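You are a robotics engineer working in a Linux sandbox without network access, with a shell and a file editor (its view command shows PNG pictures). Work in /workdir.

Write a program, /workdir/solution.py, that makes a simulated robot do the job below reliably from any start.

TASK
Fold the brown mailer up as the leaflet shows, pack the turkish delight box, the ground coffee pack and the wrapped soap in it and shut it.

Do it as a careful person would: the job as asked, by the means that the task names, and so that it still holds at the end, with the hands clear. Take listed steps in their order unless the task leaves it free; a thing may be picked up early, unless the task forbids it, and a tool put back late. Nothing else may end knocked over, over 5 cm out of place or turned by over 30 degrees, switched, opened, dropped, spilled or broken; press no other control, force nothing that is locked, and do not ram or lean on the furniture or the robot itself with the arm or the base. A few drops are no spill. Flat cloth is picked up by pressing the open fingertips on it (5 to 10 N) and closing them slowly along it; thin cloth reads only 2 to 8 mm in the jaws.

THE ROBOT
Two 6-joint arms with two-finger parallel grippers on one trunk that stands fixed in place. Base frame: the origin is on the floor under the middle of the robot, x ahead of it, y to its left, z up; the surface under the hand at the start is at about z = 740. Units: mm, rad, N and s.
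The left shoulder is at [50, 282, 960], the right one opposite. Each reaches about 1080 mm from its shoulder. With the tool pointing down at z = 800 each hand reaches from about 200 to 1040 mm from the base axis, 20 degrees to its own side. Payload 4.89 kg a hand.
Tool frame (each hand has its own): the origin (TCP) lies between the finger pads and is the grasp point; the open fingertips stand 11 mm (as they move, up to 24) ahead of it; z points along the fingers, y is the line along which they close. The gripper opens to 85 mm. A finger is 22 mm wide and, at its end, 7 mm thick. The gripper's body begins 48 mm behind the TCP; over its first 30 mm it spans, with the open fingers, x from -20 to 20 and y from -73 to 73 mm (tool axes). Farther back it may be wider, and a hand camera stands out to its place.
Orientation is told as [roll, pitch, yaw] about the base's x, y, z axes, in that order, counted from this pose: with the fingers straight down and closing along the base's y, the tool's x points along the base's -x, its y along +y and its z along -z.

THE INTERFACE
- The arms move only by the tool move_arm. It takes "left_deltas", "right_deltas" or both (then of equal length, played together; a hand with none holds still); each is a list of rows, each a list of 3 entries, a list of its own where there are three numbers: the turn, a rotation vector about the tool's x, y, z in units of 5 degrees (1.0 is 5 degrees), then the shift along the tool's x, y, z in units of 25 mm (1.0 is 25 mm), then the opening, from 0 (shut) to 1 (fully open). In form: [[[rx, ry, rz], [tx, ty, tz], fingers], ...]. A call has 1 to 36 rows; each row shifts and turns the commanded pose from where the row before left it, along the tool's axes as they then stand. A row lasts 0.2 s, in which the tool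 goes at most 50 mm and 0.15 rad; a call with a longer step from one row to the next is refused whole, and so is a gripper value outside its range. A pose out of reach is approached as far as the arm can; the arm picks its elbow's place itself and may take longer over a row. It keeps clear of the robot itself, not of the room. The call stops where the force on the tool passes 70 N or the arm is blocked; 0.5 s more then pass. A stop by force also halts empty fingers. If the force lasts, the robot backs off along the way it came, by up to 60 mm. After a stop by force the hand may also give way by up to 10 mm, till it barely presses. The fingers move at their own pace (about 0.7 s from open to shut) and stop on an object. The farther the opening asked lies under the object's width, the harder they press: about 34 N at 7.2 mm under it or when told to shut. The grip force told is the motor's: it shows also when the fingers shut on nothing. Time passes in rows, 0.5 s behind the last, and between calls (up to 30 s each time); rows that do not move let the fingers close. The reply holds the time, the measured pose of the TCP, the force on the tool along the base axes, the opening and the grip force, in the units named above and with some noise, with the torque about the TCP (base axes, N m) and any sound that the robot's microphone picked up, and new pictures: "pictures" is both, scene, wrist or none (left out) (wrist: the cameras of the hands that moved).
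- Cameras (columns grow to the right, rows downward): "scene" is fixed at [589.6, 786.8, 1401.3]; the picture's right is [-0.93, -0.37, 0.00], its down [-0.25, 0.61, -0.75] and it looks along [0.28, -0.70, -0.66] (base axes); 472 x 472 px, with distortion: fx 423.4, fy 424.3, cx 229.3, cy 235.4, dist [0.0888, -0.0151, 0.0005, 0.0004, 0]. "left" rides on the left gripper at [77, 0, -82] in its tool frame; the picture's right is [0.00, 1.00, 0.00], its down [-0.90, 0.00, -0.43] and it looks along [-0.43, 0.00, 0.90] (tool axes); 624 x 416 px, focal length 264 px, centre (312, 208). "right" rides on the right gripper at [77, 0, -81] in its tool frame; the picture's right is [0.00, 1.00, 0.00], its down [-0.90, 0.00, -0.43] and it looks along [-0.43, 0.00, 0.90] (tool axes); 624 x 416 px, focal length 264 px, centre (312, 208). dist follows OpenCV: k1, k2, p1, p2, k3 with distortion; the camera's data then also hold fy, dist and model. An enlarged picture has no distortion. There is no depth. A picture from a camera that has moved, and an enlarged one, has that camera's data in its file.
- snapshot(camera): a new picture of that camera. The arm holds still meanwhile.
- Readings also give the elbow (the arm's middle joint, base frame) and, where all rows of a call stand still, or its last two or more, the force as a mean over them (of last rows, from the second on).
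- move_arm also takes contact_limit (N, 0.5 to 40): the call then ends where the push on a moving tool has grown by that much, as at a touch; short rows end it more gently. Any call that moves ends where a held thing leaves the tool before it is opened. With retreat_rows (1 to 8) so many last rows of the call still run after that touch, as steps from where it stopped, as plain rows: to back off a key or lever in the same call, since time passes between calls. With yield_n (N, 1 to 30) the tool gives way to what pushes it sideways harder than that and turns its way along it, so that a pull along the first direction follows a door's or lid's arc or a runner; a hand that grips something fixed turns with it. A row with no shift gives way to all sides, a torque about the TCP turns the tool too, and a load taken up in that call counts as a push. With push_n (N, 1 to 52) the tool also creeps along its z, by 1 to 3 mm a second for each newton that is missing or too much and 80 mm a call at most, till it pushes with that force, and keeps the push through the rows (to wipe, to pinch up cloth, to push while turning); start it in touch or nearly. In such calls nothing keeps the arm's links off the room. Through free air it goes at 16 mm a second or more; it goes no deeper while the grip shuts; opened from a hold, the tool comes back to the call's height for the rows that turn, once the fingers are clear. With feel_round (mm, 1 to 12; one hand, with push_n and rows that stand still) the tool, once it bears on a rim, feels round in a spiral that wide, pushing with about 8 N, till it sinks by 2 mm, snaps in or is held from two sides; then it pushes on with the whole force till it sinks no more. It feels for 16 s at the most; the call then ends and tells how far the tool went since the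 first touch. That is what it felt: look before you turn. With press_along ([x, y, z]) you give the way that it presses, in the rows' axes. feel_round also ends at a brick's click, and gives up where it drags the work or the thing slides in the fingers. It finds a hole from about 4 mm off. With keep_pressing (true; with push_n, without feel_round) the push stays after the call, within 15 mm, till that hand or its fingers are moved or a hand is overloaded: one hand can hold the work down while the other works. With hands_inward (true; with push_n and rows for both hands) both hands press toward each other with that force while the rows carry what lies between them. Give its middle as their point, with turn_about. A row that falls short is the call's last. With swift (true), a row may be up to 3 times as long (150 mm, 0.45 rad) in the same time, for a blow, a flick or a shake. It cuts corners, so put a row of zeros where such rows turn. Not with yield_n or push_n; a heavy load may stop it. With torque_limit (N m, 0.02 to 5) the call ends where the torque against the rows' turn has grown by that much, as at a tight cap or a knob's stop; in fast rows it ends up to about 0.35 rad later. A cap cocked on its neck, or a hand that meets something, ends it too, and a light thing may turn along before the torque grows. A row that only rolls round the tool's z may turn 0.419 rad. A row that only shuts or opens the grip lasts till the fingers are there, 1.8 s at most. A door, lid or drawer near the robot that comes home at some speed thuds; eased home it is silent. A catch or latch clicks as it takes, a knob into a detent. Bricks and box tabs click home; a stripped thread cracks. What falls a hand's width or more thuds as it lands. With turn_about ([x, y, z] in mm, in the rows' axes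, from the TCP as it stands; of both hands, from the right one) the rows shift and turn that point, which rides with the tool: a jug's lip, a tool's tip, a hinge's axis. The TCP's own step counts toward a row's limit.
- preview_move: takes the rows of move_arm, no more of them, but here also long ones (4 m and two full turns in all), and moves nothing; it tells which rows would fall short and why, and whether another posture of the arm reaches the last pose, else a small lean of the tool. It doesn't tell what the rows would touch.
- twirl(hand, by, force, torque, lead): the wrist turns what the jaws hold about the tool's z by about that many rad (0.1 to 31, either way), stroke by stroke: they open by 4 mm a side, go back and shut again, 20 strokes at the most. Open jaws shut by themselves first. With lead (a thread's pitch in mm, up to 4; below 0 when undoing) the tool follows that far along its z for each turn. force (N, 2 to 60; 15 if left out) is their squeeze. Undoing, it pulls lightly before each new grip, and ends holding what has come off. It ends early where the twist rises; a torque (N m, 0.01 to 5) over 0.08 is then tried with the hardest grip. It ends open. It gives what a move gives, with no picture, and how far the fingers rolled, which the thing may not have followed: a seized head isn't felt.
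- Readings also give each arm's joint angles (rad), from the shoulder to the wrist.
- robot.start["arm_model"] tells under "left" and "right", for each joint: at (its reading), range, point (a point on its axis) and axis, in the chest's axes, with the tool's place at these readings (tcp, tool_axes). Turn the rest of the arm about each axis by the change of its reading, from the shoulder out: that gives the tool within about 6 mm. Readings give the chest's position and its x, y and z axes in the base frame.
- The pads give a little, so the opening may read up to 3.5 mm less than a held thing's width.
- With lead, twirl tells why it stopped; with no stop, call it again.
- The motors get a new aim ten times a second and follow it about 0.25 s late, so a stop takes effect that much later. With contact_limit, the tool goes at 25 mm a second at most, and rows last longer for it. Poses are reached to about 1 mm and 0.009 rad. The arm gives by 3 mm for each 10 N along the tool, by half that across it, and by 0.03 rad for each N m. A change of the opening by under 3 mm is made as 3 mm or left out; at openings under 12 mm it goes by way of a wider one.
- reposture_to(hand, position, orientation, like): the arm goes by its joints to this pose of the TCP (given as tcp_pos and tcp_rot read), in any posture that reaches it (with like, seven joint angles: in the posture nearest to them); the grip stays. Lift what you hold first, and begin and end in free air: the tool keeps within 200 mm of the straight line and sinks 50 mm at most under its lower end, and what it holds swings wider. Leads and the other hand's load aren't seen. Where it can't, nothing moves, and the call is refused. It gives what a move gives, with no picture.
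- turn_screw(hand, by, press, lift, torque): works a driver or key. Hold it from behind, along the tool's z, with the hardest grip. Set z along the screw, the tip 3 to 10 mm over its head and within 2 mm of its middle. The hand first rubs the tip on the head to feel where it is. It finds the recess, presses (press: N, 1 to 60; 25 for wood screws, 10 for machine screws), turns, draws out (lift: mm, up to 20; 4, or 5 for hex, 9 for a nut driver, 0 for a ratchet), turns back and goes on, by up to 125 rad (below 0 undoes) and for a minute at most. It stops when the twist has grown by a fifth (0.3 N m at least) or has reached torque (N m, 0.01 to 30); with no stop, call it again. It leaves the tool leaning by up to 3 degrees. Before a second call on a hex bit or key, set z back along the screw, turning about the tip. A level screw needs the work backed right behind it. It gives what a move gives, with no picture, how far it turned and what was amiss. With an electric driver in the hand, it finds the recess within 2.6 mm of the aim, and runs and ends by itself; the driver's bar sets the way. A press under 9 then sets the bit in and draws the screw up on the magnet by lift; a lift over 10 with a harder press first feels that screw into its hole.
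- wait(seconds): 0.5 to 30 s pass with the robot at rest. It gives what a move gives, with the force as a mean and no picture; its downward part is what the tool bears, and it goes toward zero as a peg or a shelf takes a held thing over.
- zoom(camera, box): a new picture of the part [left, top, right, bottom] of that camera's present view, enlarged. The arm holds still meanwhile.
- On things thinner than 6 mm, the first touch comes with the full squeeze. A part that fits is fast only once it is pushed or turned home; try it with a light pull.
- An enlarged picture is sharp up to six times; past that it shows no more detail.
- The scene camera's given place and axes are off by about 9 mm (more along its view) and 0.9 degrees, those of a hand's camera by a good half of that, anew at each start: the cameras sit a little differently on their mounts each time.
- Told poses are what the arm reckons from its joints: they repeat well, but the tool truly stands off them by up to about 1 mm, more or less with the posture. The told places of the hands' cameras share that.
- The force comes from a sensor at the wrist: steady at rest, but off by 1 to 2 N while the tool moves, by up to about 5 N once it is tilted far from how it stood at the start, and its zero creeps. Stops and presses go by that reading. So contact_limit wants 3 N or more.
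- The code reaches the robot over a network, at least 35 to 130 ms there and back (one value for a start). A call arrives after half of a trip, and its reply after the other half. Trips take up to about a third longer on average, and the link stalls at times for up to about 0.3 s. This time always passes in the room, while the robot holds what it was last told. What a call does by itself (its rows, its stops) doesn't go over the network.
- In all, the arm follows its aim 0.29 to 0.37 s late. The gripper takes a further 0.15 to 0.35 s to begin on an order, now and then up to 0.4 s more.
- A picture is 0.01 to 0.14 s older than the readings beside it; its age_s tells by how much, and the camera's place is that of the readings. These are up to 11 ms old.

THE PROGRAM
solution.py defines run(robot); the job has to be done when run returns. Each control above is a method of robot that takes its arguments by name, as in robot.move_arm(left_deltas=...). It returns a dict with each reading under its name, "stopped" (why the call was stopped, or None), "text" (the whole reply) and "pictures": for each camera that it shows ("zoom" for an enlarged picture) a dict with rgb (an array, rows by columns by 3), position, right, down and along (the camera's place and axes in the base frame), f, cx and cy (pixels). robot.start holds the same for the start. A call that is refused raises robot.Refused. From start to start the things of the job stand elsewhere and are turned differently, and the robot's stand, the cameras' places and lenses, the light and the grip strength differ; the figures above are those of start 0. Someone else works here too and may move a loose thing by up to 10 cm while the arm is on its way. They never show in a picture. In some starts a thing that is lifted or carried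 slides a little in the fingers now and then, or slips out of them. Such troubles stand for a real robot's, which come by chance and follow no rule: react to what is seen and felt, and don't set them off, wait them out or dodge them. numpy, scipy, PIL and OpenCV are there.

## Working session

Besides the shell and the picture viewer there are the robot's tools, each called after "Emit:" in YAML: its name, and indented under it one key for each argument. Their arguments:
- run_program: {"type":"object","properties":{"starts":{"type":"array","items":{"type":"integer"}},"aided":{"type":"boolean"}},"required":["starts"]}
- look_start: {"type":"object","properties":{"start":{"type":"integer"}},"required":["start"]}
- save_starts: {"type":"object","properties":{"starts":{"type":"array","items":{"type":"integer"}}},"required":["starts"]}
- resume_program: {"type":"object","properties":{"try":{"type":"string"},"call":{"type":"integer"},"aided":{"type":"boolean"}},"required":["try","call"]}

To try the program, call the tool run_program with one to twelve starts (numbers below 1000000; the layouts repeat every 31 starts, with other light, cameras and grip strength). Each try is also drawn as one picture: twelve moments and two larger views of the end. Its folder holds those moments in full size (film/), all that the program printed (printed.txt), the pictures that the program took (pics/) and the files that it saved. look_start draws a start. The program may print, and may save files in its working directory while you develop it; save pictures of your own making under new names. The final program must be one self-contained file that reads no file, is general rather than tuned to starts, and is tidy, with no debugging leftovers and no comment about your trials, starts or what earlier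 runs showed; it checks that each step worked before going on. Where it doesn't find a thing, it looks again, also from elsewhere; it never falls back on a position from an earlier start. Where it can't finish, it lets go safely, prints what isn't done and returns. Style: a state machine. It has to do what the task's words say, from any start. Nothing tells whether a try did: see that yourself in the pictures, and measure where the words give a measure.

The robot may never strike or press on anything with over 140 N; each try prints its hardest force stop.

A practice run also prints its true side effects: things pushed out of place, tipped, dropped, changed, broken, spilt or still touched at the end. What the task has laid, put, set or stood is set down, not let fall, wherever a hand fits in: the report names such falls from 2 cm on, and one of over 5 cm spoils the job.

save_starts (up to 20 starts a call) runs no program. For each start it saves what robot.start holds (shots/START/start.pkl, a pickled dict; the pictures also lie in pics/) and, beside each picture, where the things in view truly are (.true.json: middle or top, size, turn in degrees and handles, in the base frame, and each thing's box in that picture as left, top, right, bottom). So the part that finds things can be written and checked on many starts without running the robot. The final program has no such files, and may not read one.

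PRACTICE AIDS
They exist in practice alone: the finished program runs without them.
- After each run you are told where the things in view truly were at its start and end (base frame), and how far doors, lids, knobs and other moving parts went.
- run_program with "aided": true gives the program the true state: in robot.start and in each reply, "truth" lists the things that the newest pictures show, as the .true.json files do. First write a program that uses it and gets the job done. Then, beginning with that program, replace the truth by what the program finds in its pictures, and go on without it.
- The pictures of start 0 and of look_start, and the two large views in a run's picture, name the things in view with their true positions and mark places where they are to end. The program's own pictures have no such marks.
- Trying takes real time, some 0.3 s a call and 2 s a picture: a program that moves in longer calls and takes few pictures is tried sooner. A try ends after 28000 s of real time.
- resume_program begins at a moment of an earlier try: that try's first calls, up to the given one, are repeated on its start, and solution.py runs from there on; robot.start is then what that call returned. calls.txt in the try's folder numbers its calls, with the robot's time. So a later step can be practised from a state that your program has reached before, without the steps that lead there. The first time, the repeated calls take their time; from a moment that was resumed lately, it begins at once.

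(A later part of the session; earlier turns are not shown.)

```bash
cd /workdir; for s in 1 2 3 4 10 15 20; do echo "--- $s"; grep -A1 -E " drag " runs/021_start$s/log.txt | grep -v '^--' | paste - - | awk 'NR<=6' | sed 's/  */ /g' | cut -c1-150; done; grep -n "friction\|mu" dev/rep.py | head -20
```

```text
--- 1
#29 t36 drag l:[14.8 -0.5 4.1] e[-0.2 -0.5 6.1] F[-3.5 1.6 14. ] w85.7	 (710,271,14.5) t0 
#31 t39 drag l:[-67.9 10.9 58.1] e[-0. 0.1 0.1] F[-0.2 1.6 -0.5] w85.3	 (645,264,8.2) t0 
#36 t44 drag l:[15.2 -0.3 4.2] e[ 0.2 -0.3 6.2] F[-2.5 0.1 15.2] w85.7	 (645,264,8.2) t0 
#38 t46 drag l:[ 6.6 0.2 57.5] e[ 0.2 0.3 -0.5] F[-0.6 1.1 -0.4] w85.3	 (642,265,6.7) t0 
#43 t51 drag l:[15.6 -0.2 4.3] e[ 0.6 -0.2 6.3] F[-2.5 0.5 14.6] w85.7	 (642,265,6.7) t0 
#45 t53 drag l:[10. -1.2 58.6] e[-0.3 -0.1 0.6] F[-0.6 0.5 0.1] w85.3	 (641,265,6.4) t0 
--- 2
#29 t38 drag l:[15.5 0.5 3.7] e[0.5 0.5 5.7] F[-3. 1.3 12.6] w85.4	 (784,305,14.7) t0 
#31 t40 drag l:[-33.3 28.6 57.8] e[-0.4 0.9 -0.2] F[0.1 0.4 0.2] w85.0	 (740,314,7.0) t0 
#36 t46 drag l:[14.7 0.1 3.7] e[-0.3 0.1 5.7] F[-3.9 -0.6 12.7] w85.4	 (740,314,7.0) t0 
#38 t48 drag l:[11.6 7.1 57.8] e[-0.4 0.7 -0.2] F[0.3 0.4 0.5] w85.0	 (736,318,5.5) t0 
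--- 3
#29 t39 drag l:[15.1 -0. 4.2] e[ 0.1 -0. 6.2] F[-3.3 -1.1 13.2] w85.6	 (802,314,-7.3) t0 
#31 t42 drag l:[-60. -0.1 57.6] e[ 0.1 -0.2 -0.4] F[-0.1 -0.6 -0.2] w85.1	 (740,322,-5.2) t0 
--- 4
#29 t36 drag l:[15.5 -0.2 4.4] e[ 0.5 -0.2 6.4] F[-1.6 -1.7 13.3] w85.8	 (754,233,-12.0) t0 
#31 t39 drag l:[-112.5 -0.1 58. ] e[-0.6 0.2 -0. ] F[ 0.3 -0.4 -1.6] w85.1	 (653,251,-8.5) t0 
#36 t44 drag l:[15.1 0.1 4.5] e[0.1 0.1 6.5] F[-3.8 0.9 12.3] w85.8	 (653,251,-8.5) t0 
#38 t46 drag l:[ 3.9 2.1 58.5] e[-0.9 0.1 0.5] F[ 0.7 -0.6 -0.9] w85.1	 (649,252,-7.6) t0 
--- 10
#29 t37 drag l:[15.8 0.2 5.3] e[0.8 0.2 7.3] F[-0.7 1.6 13.1] w85.6	 (760,156,29.4) t0 
#31 t40 drag l:[-12.6 114.7 58.2] e[0.1 0.4 0.2] F[-0.4 -0. -0.8] w85.2	 (687,214,15.9) t0 
#39 t48 drag l:[15.1 -0.1 4.8] e[ 0.1 -0.1 6.8] F[-3. 2.1 14.6] w85.6	 (687,214,15.9) t0 
#41 t50 drag l:[24.7 22.5 57.9] e[ 0.3 0.6 -0.1] F[-0.1 -0.4 -0.4] w85.2	 (682,233,12.3) t0 
#46 t57 drag l:[14.9 0.3 5. ] e[-0.1 0.3 7. ] F[-2.7 2.1 15.4] w85.6	 (682,233,12.3) t0 
#48 t59 drag l:[24.7 0.7 58.1] e[0.6 0.5 0.1] F[-0.2 -0.2 -0.7] w85.2	 (681,234,12.1) t0 
--- 15
#29 t38 drag l:[15.6 0.1 4.1] e[0.6 0.1 6.1] F[-2.1 2.4 12.1] w85.7	 (751,225,35.6) t0 
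#31 t42 drag l:[-81.4 78.4 58.4] e[0.5 0.7 0.4] F[ 0.2 0.2 -0.9] w85.1	 (654,225,19.0) t0 
#39 t48 drag l:[15.2 0.1 4.3] e[0.2 0.1 6.3] F[-1.6 1.7 13.3] w85.7	 (654,225,19.0) t0 
#41 t51 drag l:[ 5.7 16.4 58.1] e[0.6 0.9 0.1] F[ 0.3 0.1 -0.9] w85.1	 (638,233,13.8) t0 
#46 t58 drag l:[15.4 -0. 4. ] e[ 0.4 -0. 6. ] F[-2. -0.1 12.4] w85.7	 (638,233,13.5) t0 
#48 t60 drag l:[18.8 2.9 57.9] e[ 0.2 0.7 -0.1] F[-0.1 0.1 -1.1] w85.1	 (636,235,13.0) t0 
--- 20
#29 t37 drag l:[15.2 -0.4 4.1] e[ 0.2 -0.4 6.1] F[-4.2 3. 11.8] w85.5	 (757,173,14.5) t0 
#31 t40 drag l:[-42.7 90.6 57.9] e[ 0. -0.1 -0.1] F[-0. 0.3 -0.8] w85.3	 (695,218,5.0) t0 
#36 t46 drag l:[15.1 -0.9 4.1] e[ 0.1 -0.9 6.1] F[-3.5 0.9 12.3] w85.5	 (695,218,5.2) t0 
#38 t48 drag l:[ 9.2 23.6 58. ] e[-0. -0.2 -0. ] F[ 0. 0.5 -0.8] w85.3	 (688,233,2.6) t0 
1:"""Local stand-in for the simulated robot (my own approximate model), for designing moves."""
2:import numpy as np, mujoco, cv2, pickle
48:def build(edge,tray,goods,mu_f,dt,mu_c=0.45):
54:        x+='<freejoint name="box"/>' if par is None else f'<joint name="{n}" axis="{f(ax)}" armature="{2e-7*L}" damping="{2.5e-5*L}" frictionloss="{0.06e-3*L}" solreffriction="0.002 1" solimpfriction="0.995 0.999 0.001"/>'
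85:        things+=f'<body name="{n}" pos="{f(V(*c)/1000)}" euler="0 0 {yaw}"><freejoint name="{n}"/><geom name="{n}" type="box" size="{f(V(*size)/2000)}" mass="{dict(delight=0.08,coffee=0.025,soap=0.05)[n]}" friction="0.6" rgba="{f(col)} 1"/></body>'
89:    return f'''<mujoco><option timestep="{dt}" integrator="implicitfast" cone="elliptic" impratio="5" noslip_iterations="0"><flag midphase="disable"/></option>
90:<default><geom solref="0.003 1" solimp="0.98 0.998 0.001" friction="0.45"/><default class="card"><geom friction="{mu_c}" density="170" conaffinity="17" contype="17" rgba="0.8 0.62 0.38 1"/></default><default class="hand"><geom friction="{mu_f} 0.005" condim="4" mass="0" rgba="0.3 0.3 0.32 1"/></default></default>
92:<equality>{eq}</equality><actuator>{act}</actuator></mujoco>'''
97:    def __init__(s,c=(773,206),th=9,edge=575,tray=(770,-165),goods=GOODS,mu_f=0.6,dt=0.001,angles=None,spring=0.44,seed=0,bias=0.0,mu_c=0.45):
98:        s.m=m=mujoco.MjModel.from_xml_string(build(edge,tray,goods,mu_f,dt,mu_c)); s.d=d=mujoco.MjData(m); s.edge=edge; s.spring=spring; s.goods=list(goods)
114:        a=s.ha[h]; s.m.qpos_spring[a:a+3]=(p+s.bias[h])/1000; q=np.zeros(4); mujoco.mju_mat2Quat(q,np.ascontiguousarray(R).ravel()); s.m.qpos_spring[a+3:a+7]=q
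116:        a=s.ha[h]; R=np.zeros(9); mujoco.mju_quat2Mat(R,s.d.qpos[a+3:a+7].copy()); return s.d.qpos[a:a+3]*1000-s.bias[h],R.reshape(3,3)
122:            if a!=b: mujoco.mj_contactForce(m,d,i,c6); F+=(1 if b else -1)*c.frame.reshape(3,3).T@c6[:3]
142:                k=s.m.body(f'{h}arm{i}').mocapid[0]; s.d.mocap_pos[k]=(a+b)/2000; q=np.zeros(4); mujoco.mju_quatZ2Vec(q,b-a); s.d.mocap_quat[k]=q
148:        m,d=s.m,s.d; a=deg(d.qpos[s.qa]); s.mx=np.maximum(s.mx,np.abs(a)); S=np.maximum(9,np.minimum(np.minimum(s.spring*s.mx+4,s.spring*155)*1.075,s.mx))
149:        up=np.where(s.rest>=0,S,np.minimum(S,33)); dn=np.where(s.rest<=0,S,np.minimum(S,33))
153:        mujoco.mj_step(m,d,s.n)
159:                mujoco.mj_contactForce(m,d,i,c6); n=[x.replace('left.','l.').replace('right.','r.') for x in n]; k='/'.join(sorted(n,key=lambda x:'.' not in x)); acc[k]=acc.get(k,0)+c6[0]
237:                pts=q[ix]; x0,y0=np.maximum(0,np.floor(pts[:,:2].min(0))).astype(int); x1,y1=np.minimum((W,Hh),np.ceil(pts[:,:2].max(0))+1).astype(int)
247:        mujoco.mj_kinematics(s.m,s.d); p,R=s.boxpose(); v=s.view
```

```bash
cd /workdir; for s in 1 2 3 4 20; do echo "--- $s"; grep -E "SEE|GOOD|^==|TROUBLE" runs/021_start$s/log.txt | sed 's/  */ /g; s/^ SEE //; s/score //' | cut -c1-130 | tail -n +7; done
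```

```text
--- 1
#48 left (641.7,264.9,6.9) 0.173 0.2s err [ 0.7 -0.1 0.5] 
#59 left (642.4,264.9,6.9) 0.163 0.2s err [ 1.4 -0.1 0.5] 
#73 left (643.5,262.8,0.1) 0.157 0.3s err [ 1.5 -1.2 0.4] BW=28/28 
== stand_back at call 74 t0
#90 left (643.2,263.0,0.1) 0.132 0.3s err [ 1.2 -0. 0.4] BW=93/92 
== stand_front at call 91 t0
#119 left (647.5,263.2,1.5) 0.131 0.5s err [0.5 0.2 0.5] FW=91/92 BW=91/91 
== fold_ears at call 121 t154
#123 right (646.5,262.4,1.6) 0.148 0.2s err [-0.5 -0.6 0.6] 
TROUBLE TypeError("can't multiply sequence by non-int of type 'numpy.bool'")
--- 2
#52 left (735.8,317.4,5.6) 0.195 0.2s err [-0.2 -0.6 0. ] 
#66 left (741.5,318.8,0.1) 0.181 0.3s err [-0.5 -0.2 0.1] BW=28/28 
== stand_back at call 67 t0
#83 left (741.7,318.7,-0.0) 0.165 0.4s err [-0.3 -0.3 -0. ] BW=95/94 
== stand_front at call 84 t0
#112 left (744.8,318.9,1.1) 0.165 0.4s err [-1.2 -0.1 0.1] FW=91/92 BW=93/93 
== fold_ears at call 114 t159
#116 right (745.4,319.2,1.2) 0.160 0.2s err [-0.6 0.2 0.2] 
#125 left (745.4,318.9,1.4) 0.101 0.2s err [ 0.4 -0.1 0.4] 
#142 left (742.2,319.7,0.8) 0.127 0.7s err [-2.8 0.7 -0.2] BW=80/82 LFE=93/87 LBE=97/83 WRONG
== fold_ears at call 143 t0
#148 left (743.6,318.7,1.2) 0.145 0.2s err [-1.4 -0.3 0.2] 
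#157 right (741.9,318.5,1.2) 0.131 0.2s err [-1.1 -0.5 0.2] 
#174 right (740.7,318.6,1.6) 0.129 0.5s err [-1.3 -0.4 0.6] BW=80/82 RFE=81/87 RBE=79/156 WRONG
== roll_sides at call 175 t0
#201 right (740.7,319.0,1.6) 0.130 0.7s err [-1.3 -0. 0.6] BW=83/85 ROW=94/40 WRONG
TROUBLE Trouble("the crease ('outer', -1) stands at only 40 degrees")
== roll_sides at call 206 t277
#208 left (741.3,319.5,0.9) 0.124 0.2s err [-0.7 0.5 -0.1] 
#217 right (740.2,316.9,1.5) 0.112 0.2s err [-0.8 -1.1 0.5] 
TROUBLE Trouble('the right inner wall does not lie against the outer one')
--- 3
#59 left (741.6,320.6,-1.2) 0.178 0.3s err [-0.4 0.6 -0.4] BW=28/28 
== stand_back at call 60 t0
#76 left (741.5,319.8,-1.4) 0.155 0.4s err [-0.5 -0.2 -0.5] BW=94/94 
== stand_front at call 77 t0
#105 left (743.1,320.1,-0.7) 0.162 0.4s err [-0.9 1.1 -0.7] FW=91/92 BW=93/93 
== fold_ears at call 107 t149
#109 right (743.7,320.2,-0.3) 0.153 0.2s err [-0.3 1.2 -0.3] 
#118 left (742.9,319.6,-0.3) 0.094 0.2s err [-0.1 0.6 -0.3] 
#135 left (740.6,320.0,-1.1) 0.124 0.7s err [-2.4 1. -1.1] BW=80/82 LFE=82/86 LBE=97/83 WRONG
== fold_ears at call 136 t0
#141 left (741.5,319.7,-0.8) 0.148 0.2s err [-1.5 0.7 -0.8] 
#150 right (740.3,319.7,-0.9) 0.133 0.2s err [-1.7 0.7 0.1] 
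#167 right (740.2,319.3,-0.5) 0.128 0.6s err [-1.8 0.3 0.5] BW=80/81 RFE=96/88 RBE=79/155 WRONG
== roll_sides at call 168 t0
#193 right (739.4,320.0,-0.5) 0.128 0.6s err [-1.6 1. 0.5] BW=87/88 ROW=89/90 
== roll_sides at call 194 t0
#199 right (739.6,320.2,-1.0) 0.150 0.2s err [-1.4 1.2 -0. ] 
#208 left (735.2,320.8,-1.6) 0.129 0.2s err [-2.8 1.8 -0.6] 
#234 left (735.8,318.9,-1.2) 0.137 0.5s err [-2.2 -0.1 -0.2] BW=88/89 LOW=89/90 
== pack at call 235 t0
 GOOD #244 turkish delight box (810.0,-18.6,89.6) 0.174 err [ 0. 1.4 -0.4] 
 GOOD #248 turkish delight box (808.5,-20.7,89.6) 0.140 err [-1.5 -0.7 -0.4] 
#271 right (742.4,240.0,-0.7) 0.154 0.2s err [-1.6 1. -0.1] 
== pack at call 272 t0
 GOOD #276 ground coffee pack (874.3,-114.1,-0.8) 0.217 err [-0.7 0.9 -0.8] 
 GOOD #280 ground coffee pack (873.6,-113.5,-0.3) 0.220 err [-1.4 1.5 -0.3] 
#303 right (742.4,240.7,-0.8) 0.155 0.2s err [-1.6 1.7 -0.2] 
== pack at call 304 t0
 GOOD #308 wrapped soap (933.2,-14.9,-0.5) 0.180 err [-1.8 0.1 -0.5] 
 GOOD #312 wrapped soap (933.9,-13.7,-0.3) 0.182 err [-1.1 1.3 -0.3] 
#335 right (742.6,240.4,-0.8) 0.151 0.2s err [-1.4 1.4 -0.2] 
== crease_tuck at call 336 t0
#339 right (742.6,240.4,-0.9) 0.153 0.4s err [-1.4 1.4 -0.3] LID=0/0 RLW=-7/0 WRONG
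#356 left (745.1,242.8,-3.5) 0.120 0.5s err [-1.9 0.8 -0.5] TF=59/60 
== shut at call 357 t0
#359 left (745.2,242.8,-3.3) 0.118 0.5s err [-1.8 0.8 -0.1] LID=-1/-2 LLW=-5/1 WRONG
#395 left (744.0,242.6,-3.9) 0.142 0.6s err [-3. 0.6 -0.4] LID=64/60 
TROUBLE Trouble('the crease lid stands at only 64 degrees')
== shut at call 397 t485
TROUBLE TypeError("can't multiply sequence by non-int of type 'numpy.bool'")
--- 4
#52 left (651.0,251.6,-7.0) 0.192 0.2s err [ 2. -0.4 0.6] 
#66 left (651.7,249.1,-1.9) 0.176 0.4s err [2.7 0.1 0.7] BW=27/27 
== stand_back at call 67 t0
#83 left (651.6,248.9,-2.0) 0.165 0.4s err [ 1.6 -0.1 0.7] BW=92/92 
== stand_front at call 84 t0
#111 left (654.8,248.0,-0.9) 0.157 0.6s err [ 1.8 -1. 0.1] FW=91/92 BW=91/90 
== fold_ears at call 113 t146
#115 right (654.7,247.9,-0.9) 0.135 0.2s err [ 1.7 -1.1 0.1] 
#124 left (656.7,249.1,-0.3) 0.097 0.2s err [1.7 0.1 0.7] 
#143 left (647.9,249.2,-2.5) 0.124 0.8s err [0.9 0.2 0.5] BW=80/81 LFE=78/85 LBE=92/83 WRONG
== fold_ears at call 144 t0
#149 left (648.5,249.4,-2.5) 0.146 0.2s err [1.5 0.4 0.5] 
#158 right (647.5,249.0,-2.1) 0.115 0.2s err [ 0.5 -1. 0.9] 
#175 right (646.1,248.7,-1.8) 0.114 0.7s err [-0.9 -1.3 1.2] BW=77/79 RFE=81/84 RBE=79/157 WRONG
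== roll_sides at call 176 t0
#201 right (645.8,250.3,-2.4) 0.099 0.8s err [-1.2 1.3 0.6] BW=82/84 ROW=91/50 WRONG
TROUBLE Trouble("the crease ('outer', -1) stands at only 50 degrees")
== roll_sides at call 206 t250
#208 left (648.7,249.3,-2.5) 0.096 0.2s err [1.7 0.3 0.5] 
TROUBLE TypeError("can't multiply sequence by non-int of type 'numpy.bool'")
--- 20
#52 left (689.3,232.6,3.2) 0.180 0.2s err [ 1.3 -1.4 0.6] 
#66 left (692.0,235.5,0.6) 0.171 0.3s err [ 0. -1.5 0.6] BW=27/27 
== stand_back at call 67 t0
#83 left (691.9,235.4,0.5) 0.158 0.4s err [-0.1 -1.6 0.2] BW=93/92 
== stand_front at call 84 t0
#112 left (698.4,236.0,2.5) 0.159 0.4s err [ 0.4 -2. 0.5] FW=90/92 BW=90/90 
== fold_ears at call 114 t156
#116 right (698.1,236.6,2.5) 0.164 0.2s err [ 0.1 -1.4 0.5] 
#125 left (697.5,236.1,3.2) 0.108 0.2s err [ 0.5 -1.9 1.2] 
#144 left (689.4,235.5,-0.2) 0.124 0.6s err [-1.6 -1.5 -0.2] BW=80/82 LFE=80/87 LBE=93/82 WRONG
== fold_ears at call 145 t0
#150 left (690.1,235.6,-0.0) 0.146 0.2s err [-0.9 -1.4 -0. ] 
#159 right (688.6,236.2,0.8) 0.141 0.2s err [-1.4 -1.8 0.8] 
#176 right (688.3,236.6,1.2) 0.141 0.6s err [-1.7 -1.4 1.2] BW=78/80 RFE=93/86 RBE=78/153 WRONG
== roll_sides at call 177 t0
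#202 right (688.4,237.0,0.8) 0.136 0.4s err [-1.6 -1. 0.8] BW=87/88 ROW=89/90 
== roll_sides at call 203 t0
#208 right (688.5,237.0,0.7) 0.161 0.2s err [-1.5 -1. 0.7] 
#217 left (686.2,237.6,0.5) 0.134 0.2s err [-0.8 -1.4 0.5] 
#243 left (687.0,237.4,1.4) 0.148 0.6s err [-1. -1.6 0.4] BW=88/89 LOW=90/90 
== pack at call 244 t0
 GOOD #253 turkish delight box (719.3,-199.3,-81.6) 0.192 err [ 1.3 -1.3 0.4] 
 GOOD #257 turkish delight box (719.7,-197.2,98.5) 0.151 err [1.7 0.8 0.5] 
#280 right (695.6,130.9,0.4) 0.159 0.2s err [-0.4 -1.1 0.7] 
== pack at call 281 t0
 GOOD #285 ground coffee pack (797.2,-284.1,8.4) 0.222 err [ 1.2 -1.1 0.4] 
 GOOD #289 ground coffee pack (796.6,-283.8,8.4) 0.241 err [ 0.6 -0.8 0.4] 
#312 right (695.3,131.2,0.5) 0.156 0.2s err [-0.7 -0.8 0.8] 
== pack at call 313 t0
 GOOD #317 wrapped soap (841.9,-176.6,9.0) 0.176 err [-0.1 -0.6 1. ] 
 GOOD #321 wrapped soap (842.0,-176.6,8.5) 0.213 err [ 0. -0.6 0.5] 
#344 right (695.4,130.9,0.5) 0.150 0.2s err [-0.6 -1.1 0.8] 
== crease_tuck at call 345 t0
#348 right (695.4,131.2,0.3) 0.151 0.5s err [-0.6 -0.8 0.6] LID=0/0 RLW=-6/0 WRONG
#365 left (694.7,129.7,0.3) 0.137 0.4s err [-1.3 -2.3 0.6] TF=56/58 
== shut at call 366 t0
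#368 left (694.1,130.2,0.2) 0.124 0.5s err [-1.9 -1.8 0.8] LID=-2/-3 LLW=-7/1 WRONG
#406 left (692.9,131.9,0.5) 0.165 0.7s err [-3.1 -2.1 0.8] LID=91/90 
```

```bash
cd /workdir; f(){ awk "/^== roll_sides at call $2/{p=1} p&&/$3/{exit} p" runs/021_start$1/log.txt | sed 's/  */ /g; s/ L[FB]E=[0-9]*//g' | awk '/^#/{printf "\n%s",$0;next}{printf " |%s",$0}' | cut -c1-250; echo; }; f 2 175 'TROUBLE'; f 4 176 TROUBLE;  f 20 177 '^== pack'
```

```text
 |== roll_sides at call 175 t0
#176 t239 park r:[ -51. -199.9 176.1] e[-1. 0.1 1.1] F[ 0.6 -0. 0.9] w85.0
#177 t241 curl_side l:[-60.7 49.3 39.8] e[-0.7 -0.4 -0.3] F[ 0.1 -1.2 2. ] w2.7 r:[ -0.8 -250.1 41.5] e[-0.8 -0.1 1.5] F[0.8 0.3 3.3] w0.0 | (743,322,0.9) t14 BW=82 FW=90 LOW=14 RFE=87
#179 t243 curl_side r:[ -0. -205.4 36.9] e[-0. -0.4 0.9] F[ 1. -0. 2.4] w0.0 | (743,322,0.9) t14 BW=82 FW=90 LOW=14 RBE=81 RFE=87
#181 t245 curl_side l:[-61.4 41.3 27.3] e[-1.3 -0.1 0.3] F[0.2 0.1 3. ] w2.7 r:[ -0.5 -207.3 46.5] e[-0.5 0.2 0.9] F[ 1.2 -0.4 1.3] w0.0 | (742,319,1.5) t0 BW=82 FW=90 RBE=81 RFE=87 RIW=7 ROW=22 RWT=8
#183 t249 curl_side r:[ -0.4 -74.2 59.7] e[-0.4 -1.1 1.7] F[ 0.6 -1. 3.4] w61.2 | (742,319,1.5) t0 BW=82 FW=90 RBE=90 RFE=90 RIW=23 ROW=90 RWT=62
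#185 t252 lock_side r:[ 0.1 -86.4 26.7] e[ 0.1 -1.7 0.7] F[ 0.3 -5.5 1.5] w30.8 | (742,321,1.5) t0 BW=84 FW=90 RBE=90 RFE=90 RIW=74 ROW=90 RWT=83
#187 t255 lock_side r:[ -0.5 -90.8 26.5] e[-0.5 -0.9 1.2] F[ 0.1 -1.7 1.6] w19.9 | (743,319,1.5) t0 BW=84 FW=90 RBE=90 RFE=90 RIW=91 ROW=90 RWT=75
#189 t257 lock_side r:[ -0.5 -95.7 26.8] e[-0.5 -0.6 0.9] F[-0. -0.7 -0.4] w10.1 | (743,319,1.5) t0 BW=84 FW=90 RBE=90 RFE=90 RIW=110 ROW=90 RWT=70
#191 t259 lock_side r:[ -1. -95.9 26.9] e[-1. -0.9 1.1] F[ 0.9 -1. -0.3] w9.8 | (743,319,1.2) t0 BW=84 FW=90 RBE=90 RFE=90 RIW=110 ROW=90 RWT=71
#193 t261 lock_side r:[-16.1 -97. 84.7] e[-0.5 0. 1. ] F[0.9 0.3 0. ] w30.0 | (742,319,1.5) t0 FW=90 RBE=90 RFE=90 RIW=109 ROW=90 RWT=69
#195 t264 seat_side r:[ 10.4 -92.4 70.3] e[-0.2 1.6 14.5] F[-2.5 0.8 20.9] w0.0 | (743,319,1.5) t0 FW=90 RBE=86 RFE=87 RIW=74 ROW=38 RWT=49 | TEXT stopped in row 3 (right hand): the held thing left the tool; the commanded pose is now the measured one
#198 t267 seat_side r:[ -29.2 -184.2 138.4] e[ 0.1 -0.2 -0.5] F[-0.3 -0.6 0.1] w0.0 | (742,319,1.2) t0 BW=85 FW=90 RFE=87 RIW=63 ROW=40 RWT=43
#200 t269 look r:[-38.3 -69.5 225.4] e[-0.3 0.5 0.4] F[ 0.3 -0.1 0.8] w85.0 | SEE #201 right (740.7,319.0,1.6) score 0.130 0.7s err [-1.3 -0. 0.6] BW=83/85 ROW=94/40 WRONG

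 |== roll_sides at call 176 t0
#177 t219 park r:[ -52. -200.2 175.5] e[-2. -0.2 0.5] F[-0.6 0.5 -0.2] w85.1
#178 t220 curl_side l:[-61.4 48.7 40.2] e[-1.1 -0.4 -0.1] F[ 1.7 1.4 -0.1] w2.9 r:[ -1.9 -250.7 41.2] e[-1.9 -0.7 1.2] F[-1.3 0.6 -0.2] w0.0 | (647,253,-2.7) t14 BW=80 FW=90 LOW=13 RFE=84
#180 t222 curl_side r:[ -0.9 -205.9 37.1] e[-0.9 -0.9 1.1] F[-1.4 0.5 -0.2] w0.0 | (646,253,-3.0) t14 BW=80 FW=90 LOW=13 RBE=81 RFE=84
#182 t223 curl_side l:[-61.8 40. 27.3] e[-1.5 -0.9 0.3] F[ 1.4 1.6 -0.3] w2.9 r:[ -1.2 -208.6 46.4] e[-1.2 -1.2 0.9] F[-0.9 0.2 -1.3] w0.0 | (646,249,-2.6) t0 BW=80 FW=90 RBE=81 RFE=84 RIW=7 ROW=23 RWT=8
#184 t226 curl_side r:[ -0.9 -74.7 59. ] e[-0.9 -1.5 1. ] F[-0.2 0.1 2.1] w61.4 | (647,249,-2.6) t0 BW=81 FW=90 RBE=94 RFE=90 RIW=13 ROW=90 RWT=71
#186 t229 lock_side r:[ -1. -87.1 26.6] e[-1. -2.4 0.6] F[ 1.1 -3.1 0.4] w31.7 | (647,250,-2.6) t0 BW=82 FW=90 RBE=93 RFE=90 RIW=86 ROW=90 RWT=70
#188 t231 lock_side r:[ -0.8 -91.1 26.9] e[-0.8 -1.2 1.6] F[-0.8 -1.6 2.4] w19.2 | (647,250,-2.6) t0 BW=82 FW=90 RBE=92 RFE=90 RIW=99 ROW=90 RWT=69
#190 t232 lock_side r:[ -1.2 -96. 25.8] e[-1.2 -0.9 0. ] F[-1.3 1.6 0.5] w9.9 | (647,249,-2.9) t0 BW=83 FW=90 RBE=90 RFE=90 RIW=110 ROW=90 RWT=69
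#192 t234 lock_side r:[ -1.4 -96.1 26. ] e[-1.4 -1.1 0.2] F[0.2 2.5 0. ] w9.6 | (647,249,-2.9) t0 BW=83 FW=90 RBE=90 RFE=90 RIW=110 ROW=90 RWT=70
#194 t236 lock_side r:[-16.8 -97.9 83.9] e[-1.2 -0.8 0.2] F[ 0.1 -0.2 0.2] w29.4 | (647,249,-2.9) t0 FW=90 RBE=83 RFE=87 RIW=64 ROW=57 RWT=39
#196 t239 seat_side r:[ 9.5 -92.3 69.4] e[-1.1 1.7 13.6] F[-3.4 1.3 24.6] w0.0 | (647,249,-2.6) t0 FW=90 RBE=86 RFE=87 RIW=76 ROW=52 RWT=42
#198 t240 seat_side r:[ -30.6 -184.8 139.4] e[-1.2 -0.8 0.6] F[0.5 0. 0.3] w0.0 | (647,249,-2.6) t0 BW=84 FW=90 RFE=87 RIW=60 ROW=50 RWT=38
#200 t242 look r:[-39.5 -70.2 225. ] e[-1.5 -0.2 -0. ] F[-0.7 -0.3 -0.1] w85.1 | SEE #201 right (645.8,250.3,-2.4) score 0.099 0.8s err [-1.2 1.3 0.6] BW=82/84 ROW=91/50 WRONG

 |== roll_sides at call 177 t0
#178 t234 park r:[ -51.3 -200.8 176.1] e[-1.3 -0.8 1.1] F[-1.6 -0.4 0.8] w85.3
#179 t236 curl_side l:[-62. 48.1 41.6] e[-0.6 0.2 1. ] F[-2.2 0.2 0.4] w2.8 r:[ -1.3 -250.4 41.1] e[-1.3 -0.4 1.1] F[-4.3 -2.1 0. ] w0.0 | (690,241,-0.3) t13 BW=81 FW=90 LOW=13 RFE=86
#181 t237 curl_side r:[ -1.2 -205.6 36.8] e[-1.2 -0.6 0.8] F[-3.4 -2.6 -0.2] w0.0 | (690,241,-0.3) t13 BW=81 FW=90 LOW=13 RBE=80 RFE=86
#183 t238 curl_side l:[-61.9 39.7 27.9] e[-0.5 0.2 0.9] F[-0.8 1.1 -0.3] w2.8 r:[ -1.4 -208.3 46.3] e[-1.4 -0.8 0.8] F[-4. -3. -0.9] w0.0 | (690,238,0.0) t0 BW=81 FW=90 RBE=80 RFE=86 RIW=7 ROW=22 RWT=8
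#185 t242 curl_side r:[ -1.5 -73.6 59.5] e[-1.5 -0.4 1.5] F[-2.4 -1.2 2.9] w61.6 | (690,238,0.0) t0 BW=82 FW=90 RBE=92 RFE=90 RIW=13 ROW=90 RWT=71
#187 t245 lock_side r:[ -1. -86.3 27.5] e[-1. -1.6 1.5] F[-0.6 -3.1 2.8] w31.6 | (690,239,0.3) t0 BW=84 FW=90 RBE=93 RFE=90 RIW=66 ROW=90 RWT=89
#189 t247 lock_side r:[ -1.2 -89.8 27.3] e[-1.2 0.1 2. ] F[-1.3 -0.5 2.5] w20.4 | (690,238,0.3) t0 BW=84 FW=90 RBE=90 RFE=90 RIW=82 ROW=90 RWT=83
#191 t249 lock_side r:[ -1.7 -94.9 28.1] e[-1.7 0.2 2.3] F[0.2 2.3 3.1] w12.5 | (689,237,-0.3) t0 BW=84 FW=90 RBE=90 RFE=90 RIW=106 ROW=90 RWT=70
#193 t255 lock_side r:[ -1.5 -95.6 28.2] e[-1.5 -0.5 2.4] F[-1.3 1.7 4.5] w9.7 | (690,238,-0.3) t0 BW=84 FW=90 RBE=90 RFE=90 RIW=109 ROW=90 RWT=71
#195 t258 lock_side r:[-16.5 -97.1 84.4] e[-0.9 -0.1 0.6] F[-0.6 -0.5 0.1] w30.4 | (690,238,0.0) t0 BW=84 FW=90 RBE=90 RFE=90 RIW=107 ROW=90 RWT=72 | TEXT heard: click, click
#197 t262 seat_side r:[ 9.8 -93.1 68.7] e[-0.8 0.9 12.9] F[-3.8 -1. 19.9] w0.0 | (690,238,0.0) t0 FW=90 RBE=90 RFE=90 RIW=98 ROW=90 RWT=81
#199 t263 seat_side r:[ -30.3 -184.5 139.3] e[-0.9 -0.5 0.4] F[-0.7 -0.2 -0.3] w0.0 | (690,238,0.0) t0 BW=88 FW=90 RFE=90 RIW=98 RWT=81
#201 t265 look r:[-39. -70.2 225.8] e[-1. -0.2 0.8] F[-1.9 -0.7 0.8] w85.3 | SEE #202 right (688.4,237.0,0.8) score 0.136 0.4s err [-1.6 -1. 0.8] BW=87/88 ROW=89/90  |== roll_sides at call 203 t0
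#204 t268 let_go l:[-60. 152. 137.3] e[-0.9 0.5 0.3] F[-0.3 0. -1. ] w36.0 | (690,238,0.0) t0 FW=90 RWT=81
#206 t272 park l:[-51. 200.2 174.5] e[-1. 0.2 -0.5] F[-0.9 0.7 -0.2] w85.3
#207 t273 look r:[-39. -70.1 225.4] e[-1. -0.1 0.4] F[-1. -1. 0.4] w85.3 | SEE #208 right (688.5,237.0,0.7) score 0.161 0.2s err [-1.5 -1. 0.7] 
#210 t276 pinch r:[-62.2 -63.7 67.4] e[-0.7 -0.6 0.7] F[-1.9 -1.8 0.6] w50.0 | (690,238,0.0) t0 BW=88 FW=90 RBE=90 RFE=90 RIW=98 ROW=90 RWT=81
#212 t279 pinch r:[-62.7 -42.5 27.5] e[-1.2 -0.5 0.5] F[-1.7 -1.5 0.4] w50.0 | (690,238,0.0) t0 BW=88 FW=90 RBE=90 RFE=90 RIW=98 ROW=90 RWT=81
#214 t282 pinch r:[-62.8 -42.8 28.6] e[-1.3 -0.8 1.6] F[-1.7 -2.1 0.4] w2.8 | (687,238,0.0) t0 BW=88 FW=90 RBE=90 RFE=90 RIW=98 ROW=90 RWT=81
#216 t284 look l:[-39.1 71. 225.6] e[-1.1 1. 0.6] F[-1.3 1.1 -0.7] w85.3 | SEE #217 left (686.2,237.6,0.5) score 0.134 0.2s err [-0.8 -1.4 0.5] 
#219 t286 park l:[-51.1 200.5 175.4] e[-1.1 0.5 0.4] F[-1.4 0.3 -0.5] w85.3
#220 t288 curl_side r:[-60. -51.7 40.6] e[-0.9 -0.7 0.9] F[-3. -3.3 -1. ] w2.8 l:[ -1.1 250.4 39.9] e[-1.1 0.4 -0.1] F[-1.5 1.5 0. ] w0.0 | (688,236,0.9) t14 BW=88 FW=90 RBE=90 RIW=98 ROW=90 RWT=81
#222 t290 curl_side l:[ -0.4 206.6 36.7] e[-0.4 1.6 0.7] F[-2.1 6.3 0.7] w0.0 | (687,234,0.9) t13 BW=88 FW=90 RBE=90 RIW=98 ROW=90 RWT=81
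#224 t291 curl_side r:[-60.5 -43.5 28.5] e[-1.5 -0.7 1.5] F[-1.2 -2.5 1.8] w2.8 l:[ -0.5 207.8 45. ] e[-0.5 0.3 -0.6] F[-1.8 2.7 -1.5] w0.0 | (687,239,0.6) t0 BW=88 FW=90 LIW=7 LOW=23 LWT=8 RIW=98 ROW=90 RWT=81
#226 t295 curl_side l:[-0.5 74. 58.7] e[-0.5 0.9 0.7] F[-0.5 4.2 1.4] w61.6 | (687,239,0.6) t0 BW=88 FW=90 LIW=12 LOW=90 LWT=72 RIW=98 ROW=90 RWT=81
#228 t298 lock_side l:[-0. 86.2 26.6] e[-0. 1.5 0.6] F[ 1.8 6.5 -0.6] w32.1 | (688,238,0.3) t0 BW=88 FW=90 LIW=55 LOW=90 LWT=99 RIW=98 ROW=90 RWT=81
#230 t300 lock_side l:[ 0.1 90. 26.9] e[0.1 0.1 1.6] F[-0.9 1.1 2.7] w22.0 | (687,239,0.3) t0 BW=88 FW=90 LIW=74 LOW=90 LWT=88 RIW=98 ROW=90 RWT=81
#232 t301 lock_side l:[-0.5 94.7 28.3] e[-0.5 -0.4 2.5] F[ 0.3 -0.5 4.6] w14.8 | (687,240,0.6) t0 BW=88 FW=90 LIW=99 LOW=89 LWT=74 RIW=98 ROW=90 RWT=81
#234 t303 lock_side l:[-0.4 96.1 28. ] e[-0.4 1.1 2.2] F[-1.1 0.9 4.3] w9.7 | (687,239,0.6) t0 BW=88 FW=90 LIW=110 LOW=90 LWT=70 RIW=98 ROW=90 RWT=81
#236 t306 lock_side l:[-15.5 97.6 83.3] e[-0. 0.5 -0.4] F[-0.3 0.6 -1. ] w30.4 | (687,239,0.9) t0 FW=90 LIW=102 LOW=90 LWT=77 RIW=98 ROW=90 RWT=81 | TEXT heard: click, click
#238 t309 seat_side l:[10.3 93.6 67.3] e[-0.3 -0.4 11.5] F[-6.4 0.8 24.3] w0.0 | (687,239,0.6) t0 FW=90 LIW=86 LOW=90 LWT=95 RIW=98 ROW=90 RWT=81
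#240 t311 seat_side l:[-30.4 184.3 138.7] e[-1.1 0.3 -0.1] F[-0.6 0.4 0. ] w0.0 | (687,239,0.9) t0 BW=89 FW=90 LOW=90 LWT=94 RIW=98 ROW=90 RWT=81
#242 t313 look l:[-38.8 71. 225.4] e[-0.8 1. 0.4] F[-0.2 0.6 -0.8] w85.3 | SEE #243 left (687.0,237.4,1.4) score 0.148 0.6s err [-1. -1.6 0.4] BW=88/89 LOW=90/90 
```

```bash
cd /workdir; sed -n 20,96p dev/rep.py | cut -c1-330
```

```text
    for s,n in((1,'L'),(-1,'R')):
        ax=(s,0,0)
        P[n+'FE']=('FW',(0,95*s),ax,58,[[(-61.5-h,s*(95+d)) for h,d in ear]])
        P[n+'BE']=('BW',(0,95*s),ax,58,[[(61.5+h,s*(95+d)) for h,d in ear]])
        P[n+'OW']=('base',(0,98.2*s),ax,126,[rect(-63,63,98.2*s,161.4*s)])
        P[n+'WT']=(n+'OW',(0,161.4*s),ax,116,[rect(-58,58,161.4*s,168*s)])
        P[n+'IW']=(n+'WT',(0,168*s),ax,116,[rect(-58,58,168*s,229.3*s),rect(-43,-23,229.3*s,232*s),rect(23,43,229.3*s,232*s)])
        P[n+'LW']=('LID',(0,87.3*s),ax,112,[[(x,y*s) for x,y in wing[:5]+[(176,143),(176,87.3)]],rect(176,216,87.3*s,143*s),[(216,87.3*s),(216,143*s),(238,87.3*s)]])
    return P
PAN=panels()
def ahead(w): return 11+np.sqrt(57.5**2-(37-(85-w)/2)**2)-44
def f(v): return ' '.join('%.6g'%x for x in np.ravel(v))
def arm_points(h,p,R):
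    "shoulder, elbow, wrist points of the UR arm, and the share of its reach in use"
    s=1 if h=='left' else -1; B=V(60,420*s,960); W=p-242*R[:,2]; d=(W-B)[:2]; r=np.linalg.norm(d)
    a=np.arctan2(d[1],d[0])+s*np.arcsin(min(1,134/r)); u=V(np.cos(a),np.sin(a),0); n=V(-u[1],u[0],0)
    a5=np.cross(R[:,2],n); sing=np.linalg.norm(a5); a5/=sing
    P5=W-100*a5; P4=P5+s*127*n; q=V((P4-B)@u,P4[2]-B[2]); D=np.linalg.norm(q)
    c=np.clip((425**2+D*D-391**2)/(2*425*D),-1,1); e=np.arctan2(q[1],q[0])+np.arccos(c)
    E=B+425*(u*np.cos(e)+V(0,0,1)*np.sin(e))-7*s*n
    x6=a5; roll=np.arctan2(np.cross(-x6,R[:,0])@R[:,2],-x6@R[:,0])
    return dict(B=B,E=E,P4=P4,P5=P5,W=W,reach=D/815,roll=deg(roll),sing=sing,n=n*s,a5=a5)
def arm_caps(h,p,R):
    A=arm_points(h,p,R); z=R[:,2]
    return A,[(A['B']-138*A['n'],A['E']-131*A['n'],56),(A['E'],A['E']-131*A['n'],58),(A['E'],A['P4'],42),(A['P4']-20*0*A['n'],A['P5'],42),(A['P5']-22*A['a5'],A['W'],42),(A['W']-22*z,A['W']+90*z,41)]
def segdist(a,b,c,d):
    t=np.linspace(0,1,25)[:,None]; P=a+(b-a)*t; u=d-c; s=np.clip((P-c)@u/(u@u),0,1)[:,None]
    return np.linalg.norm(P-(c+u*s),axis=1).min()
def build(edge,tray,goods,mu_f,dt,mu_c=0.45):
    assets=[]; 
    def prism(name,pts3): assets.append(f'<mesh name="{name}" vertex="{f(np.array(pts3)/1000)}"/>'); return name
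    def body(n):
        par,hp,ax,L,polys=PAN[n]; o=V(*hp); po=V(*PAN[par][1]) if par else o
        x=f'<body name="{n}" pos="{f(np.r_[o-po,0]/1000)}">'
        x+='<freejoint name="box"/>' if par is None else f'<joint name="{n}" axis="{f(ax)}" armature="{2e-7*L}" damping="{2.5e-5*L}" frictionloss="{0.06e-3*L}" solreffriction="0.002 1" solimpfriction="0.995 0.999 0.001"/>'
        for i,pl in enumerate(polys):
            q=np.array(pl,float)-o
            if len(q)==4: x+=f'<geom class="card" name="{n}_{i}" type="box" pos="{f(np.r_[q.mean(0),0]/1000)}" size="{f(np.r_[np.ptp(q,axis=0)/2,1.5]/1000)}"/>'
            else: x+=f'<geom class="card" name="{n}_{i}" type="mesh" mesh="{prism(n+str(i),[(a,b,z) for a,b in q for z in(-1.5,1.5)])}"/>'
        return x+''.join(body(k) for k in PAN if PAN[k][0]==n)+'</body>'
    hands=eq=act=mocap=''
    for k,h in enumerate(H):
        ct=f'contype="{2<<k}" conaffinity="{1|(4>>k)}"'
        x=f'<body name="{h}" gravcomp="1"><inertial pos="0 0 0" mass="2" diaginertia="0.02 0.02 0.02"/>'
        for i,a in enumerate(np.eye(3)): x+=f'<joint name="{h}{i}" type="slide" axis="{f(a)}" stiffness="{3300 if i==2 else 6000}" damping="200"/>'
        x+=f'<joint name="{h}r" type="ball" stiffness="33" damping="1.6"/>'
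        G=lambda nm,rest:f'<geom class="hand" {ct} name="{h}.{nm}" {rest}/>'
        x+=G('palm','type="box" pos="0 0 -0.076" size="0.030 0.0375 0.012"')+G('body','type="cylinder" pos="0 0 -0.113" size="0.0385 0.035"')
        x+=G('cam','type="box" pos="0.086 0 -0.093" size="0.014 0.014 0.016"')+G('stalk','type="box" pos="0.058 0 -0.106" size="0.024 0.009 0.005"')+G('pack','type="box" pos="-0.045 0 -0.1025" size="0.011 0.02 0.0225"')
        for s,n in((1,'a'),(-1,'b')):
            for l,hx,ht,hl in(('link',19.5,5,33),('coup',11,5,27),('drv',17,7,21)): x+=G(l+n,f'type="box" size="{f(V(hx,ht,hl)/1000)}" pos="0 0 -0.06"')
            x+=f'<body name="{h}{n}" gravcomp="1"><inertial pos="0 0 0" mass="0.15" diaginertia="1e-5 1e-5 1e-5"/><joint name="{h}{n}y" type="slide" axis="0 {s} 0" damping="40" range="0 0.0427" solreflimit="0.003 1"/><joint name="{h}{n}z" type="slide" axis="0 0 1"/>'
            pad=[(a,s*b,z) for b in(0,7) for a,z in((-11,-37.5),(11,-37.5),(-11,-3),(11,-3),(-8,0),(8,0))]
            x+=G('pad'+n,f'type="box" pos="0 {s*0.0035} -0.01875" size="0.011 0.0035 0.01875"')
            x+=G('carrier'+n,f'type="mesh" mesh="{prism(h+n+"c",[(a,s*b,z) for a in(-7.5,7.5) for b,z in((7,-6),(11,-7),(13.5,-32),(7,-32))])}"')
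            x+=G('foll'+n,f'type="mesh" mesh="{prism(h+n+"f",[(a,s*b,z) for a in(-13.5,13.5) for b,z in((7,-31),(14,-31),(31,-47),(27,-57),(2,-49),(2,-38))])}"')+'</body>'
            q=np.linspace(0,42.7,30); c=np.polyfit(q/1000,ahead(2*q)/1000,4)[::-1]
            eq+=f'<joint joint1="{h}{n}z" joint2="{h}{n}y" polycoef="{f(c)}" solref="0.003 1" solimp="0.99 0.999 0.001"/>'
        eq+=f'<joint joint1="{h}ay" joint2="{h}by" solref="0.003 1" solimp="0.99 0.999 0.001"/>'
        act+=f'<position name="{h}" joint="{h}ay" kp="18900" forcerange="-68 68"/>'
        hands+=x+'</body>'
        for i,(L,r) in enumerate(((425,56),(131,58),(391,42),(127,42),(122,42),(112,41))):
            mocap+=f'<body name="{h}arm{i}" mocap="true"><geom name="{h}.arm{i}" type="capsule" size="{r/1000} {L/2000}" contype="8" conaffinity="16" rgba="0.6 0.7 0.8 1"/></body>'
    things=''
    for n,(c,yaw,size,col) in goods.items():
        things+=f'<body name="{n}" pos="{f(V(*c)/1000)}" euler="0 0 {yaw}"><freejoint name="{n}"/><geom name="{n}" type="box" size="{f(V(*size)/2000)}" mass="{dict(delight=0.08,coffee=0.025,soap=0.05)[n]}" friction="0.6" rgba="{f(col)} 1"/></body>'
    tr=f'<body pos="{f(V(*tray,740)/1000)}"><geom name="tray" type="box" pos="0 0 0.002" size="0.125 0.13 0.002" rgba="0.9 0.9 0.8 1"/>'
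    for i,(a,b) in enumerate(((1,0),(-1,0),(0,1),(0,-1))): tr+=f'<geom name="trayrim{i}" type="box" pos="{0.122*a} {0.127*b} 0.007" size="{0.003 if a else 0.125} {0.003 if b else 0.13} 0.007" rgba="0.9 0.9 0.8 1"/>'
    box=body('base')
    return f'''<mujoco><option timestep="{dt}" integrator="implicitfast" cone="elliptic" impratio="5" noslip_iterations="0"><flag midphase="disable"/></option>
<default><geom solref="0.003 1" solimp="0.98 0.998 0.001" friction="0.45"/><default class="card"><geom friction="{mu_c}" density="170" conaffinity="17" contype="17" rgba="0.8 0.62 0.38 1"/></default><default class="hand"><geom friction="{mu_f} 0.005" condim="4" mass="0" rgba="0.3 0.3 0.32 1"/></default></default>
<asset>{"".join(assets)}</asset><worldbody><geom name="table" type="box" pos="{edge/1000+0.35} 0.1 0.72" size="0.35 0.65 0.02" rgba="0.75 0.8 0.7 1"/>{tr}</body>{box}{hands}{mocap}{things}</worldbody>
<equality>{eq}</equality><actuator>{act}</actuator></mujoco>'''
GOODS={'delight':((710,-120,755),-90,(85,52,22),(0.95,0.6,0.7)),'coffee':((775,-215,754),-90,(70,45,20),(0.35,0.2,0.15)),'soap':((835,-115,754),-90,(60,42,20),(0.5,0.8,0.5))}
class Refused(Exception): pass
class Robot:
    Refused=Refused
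```

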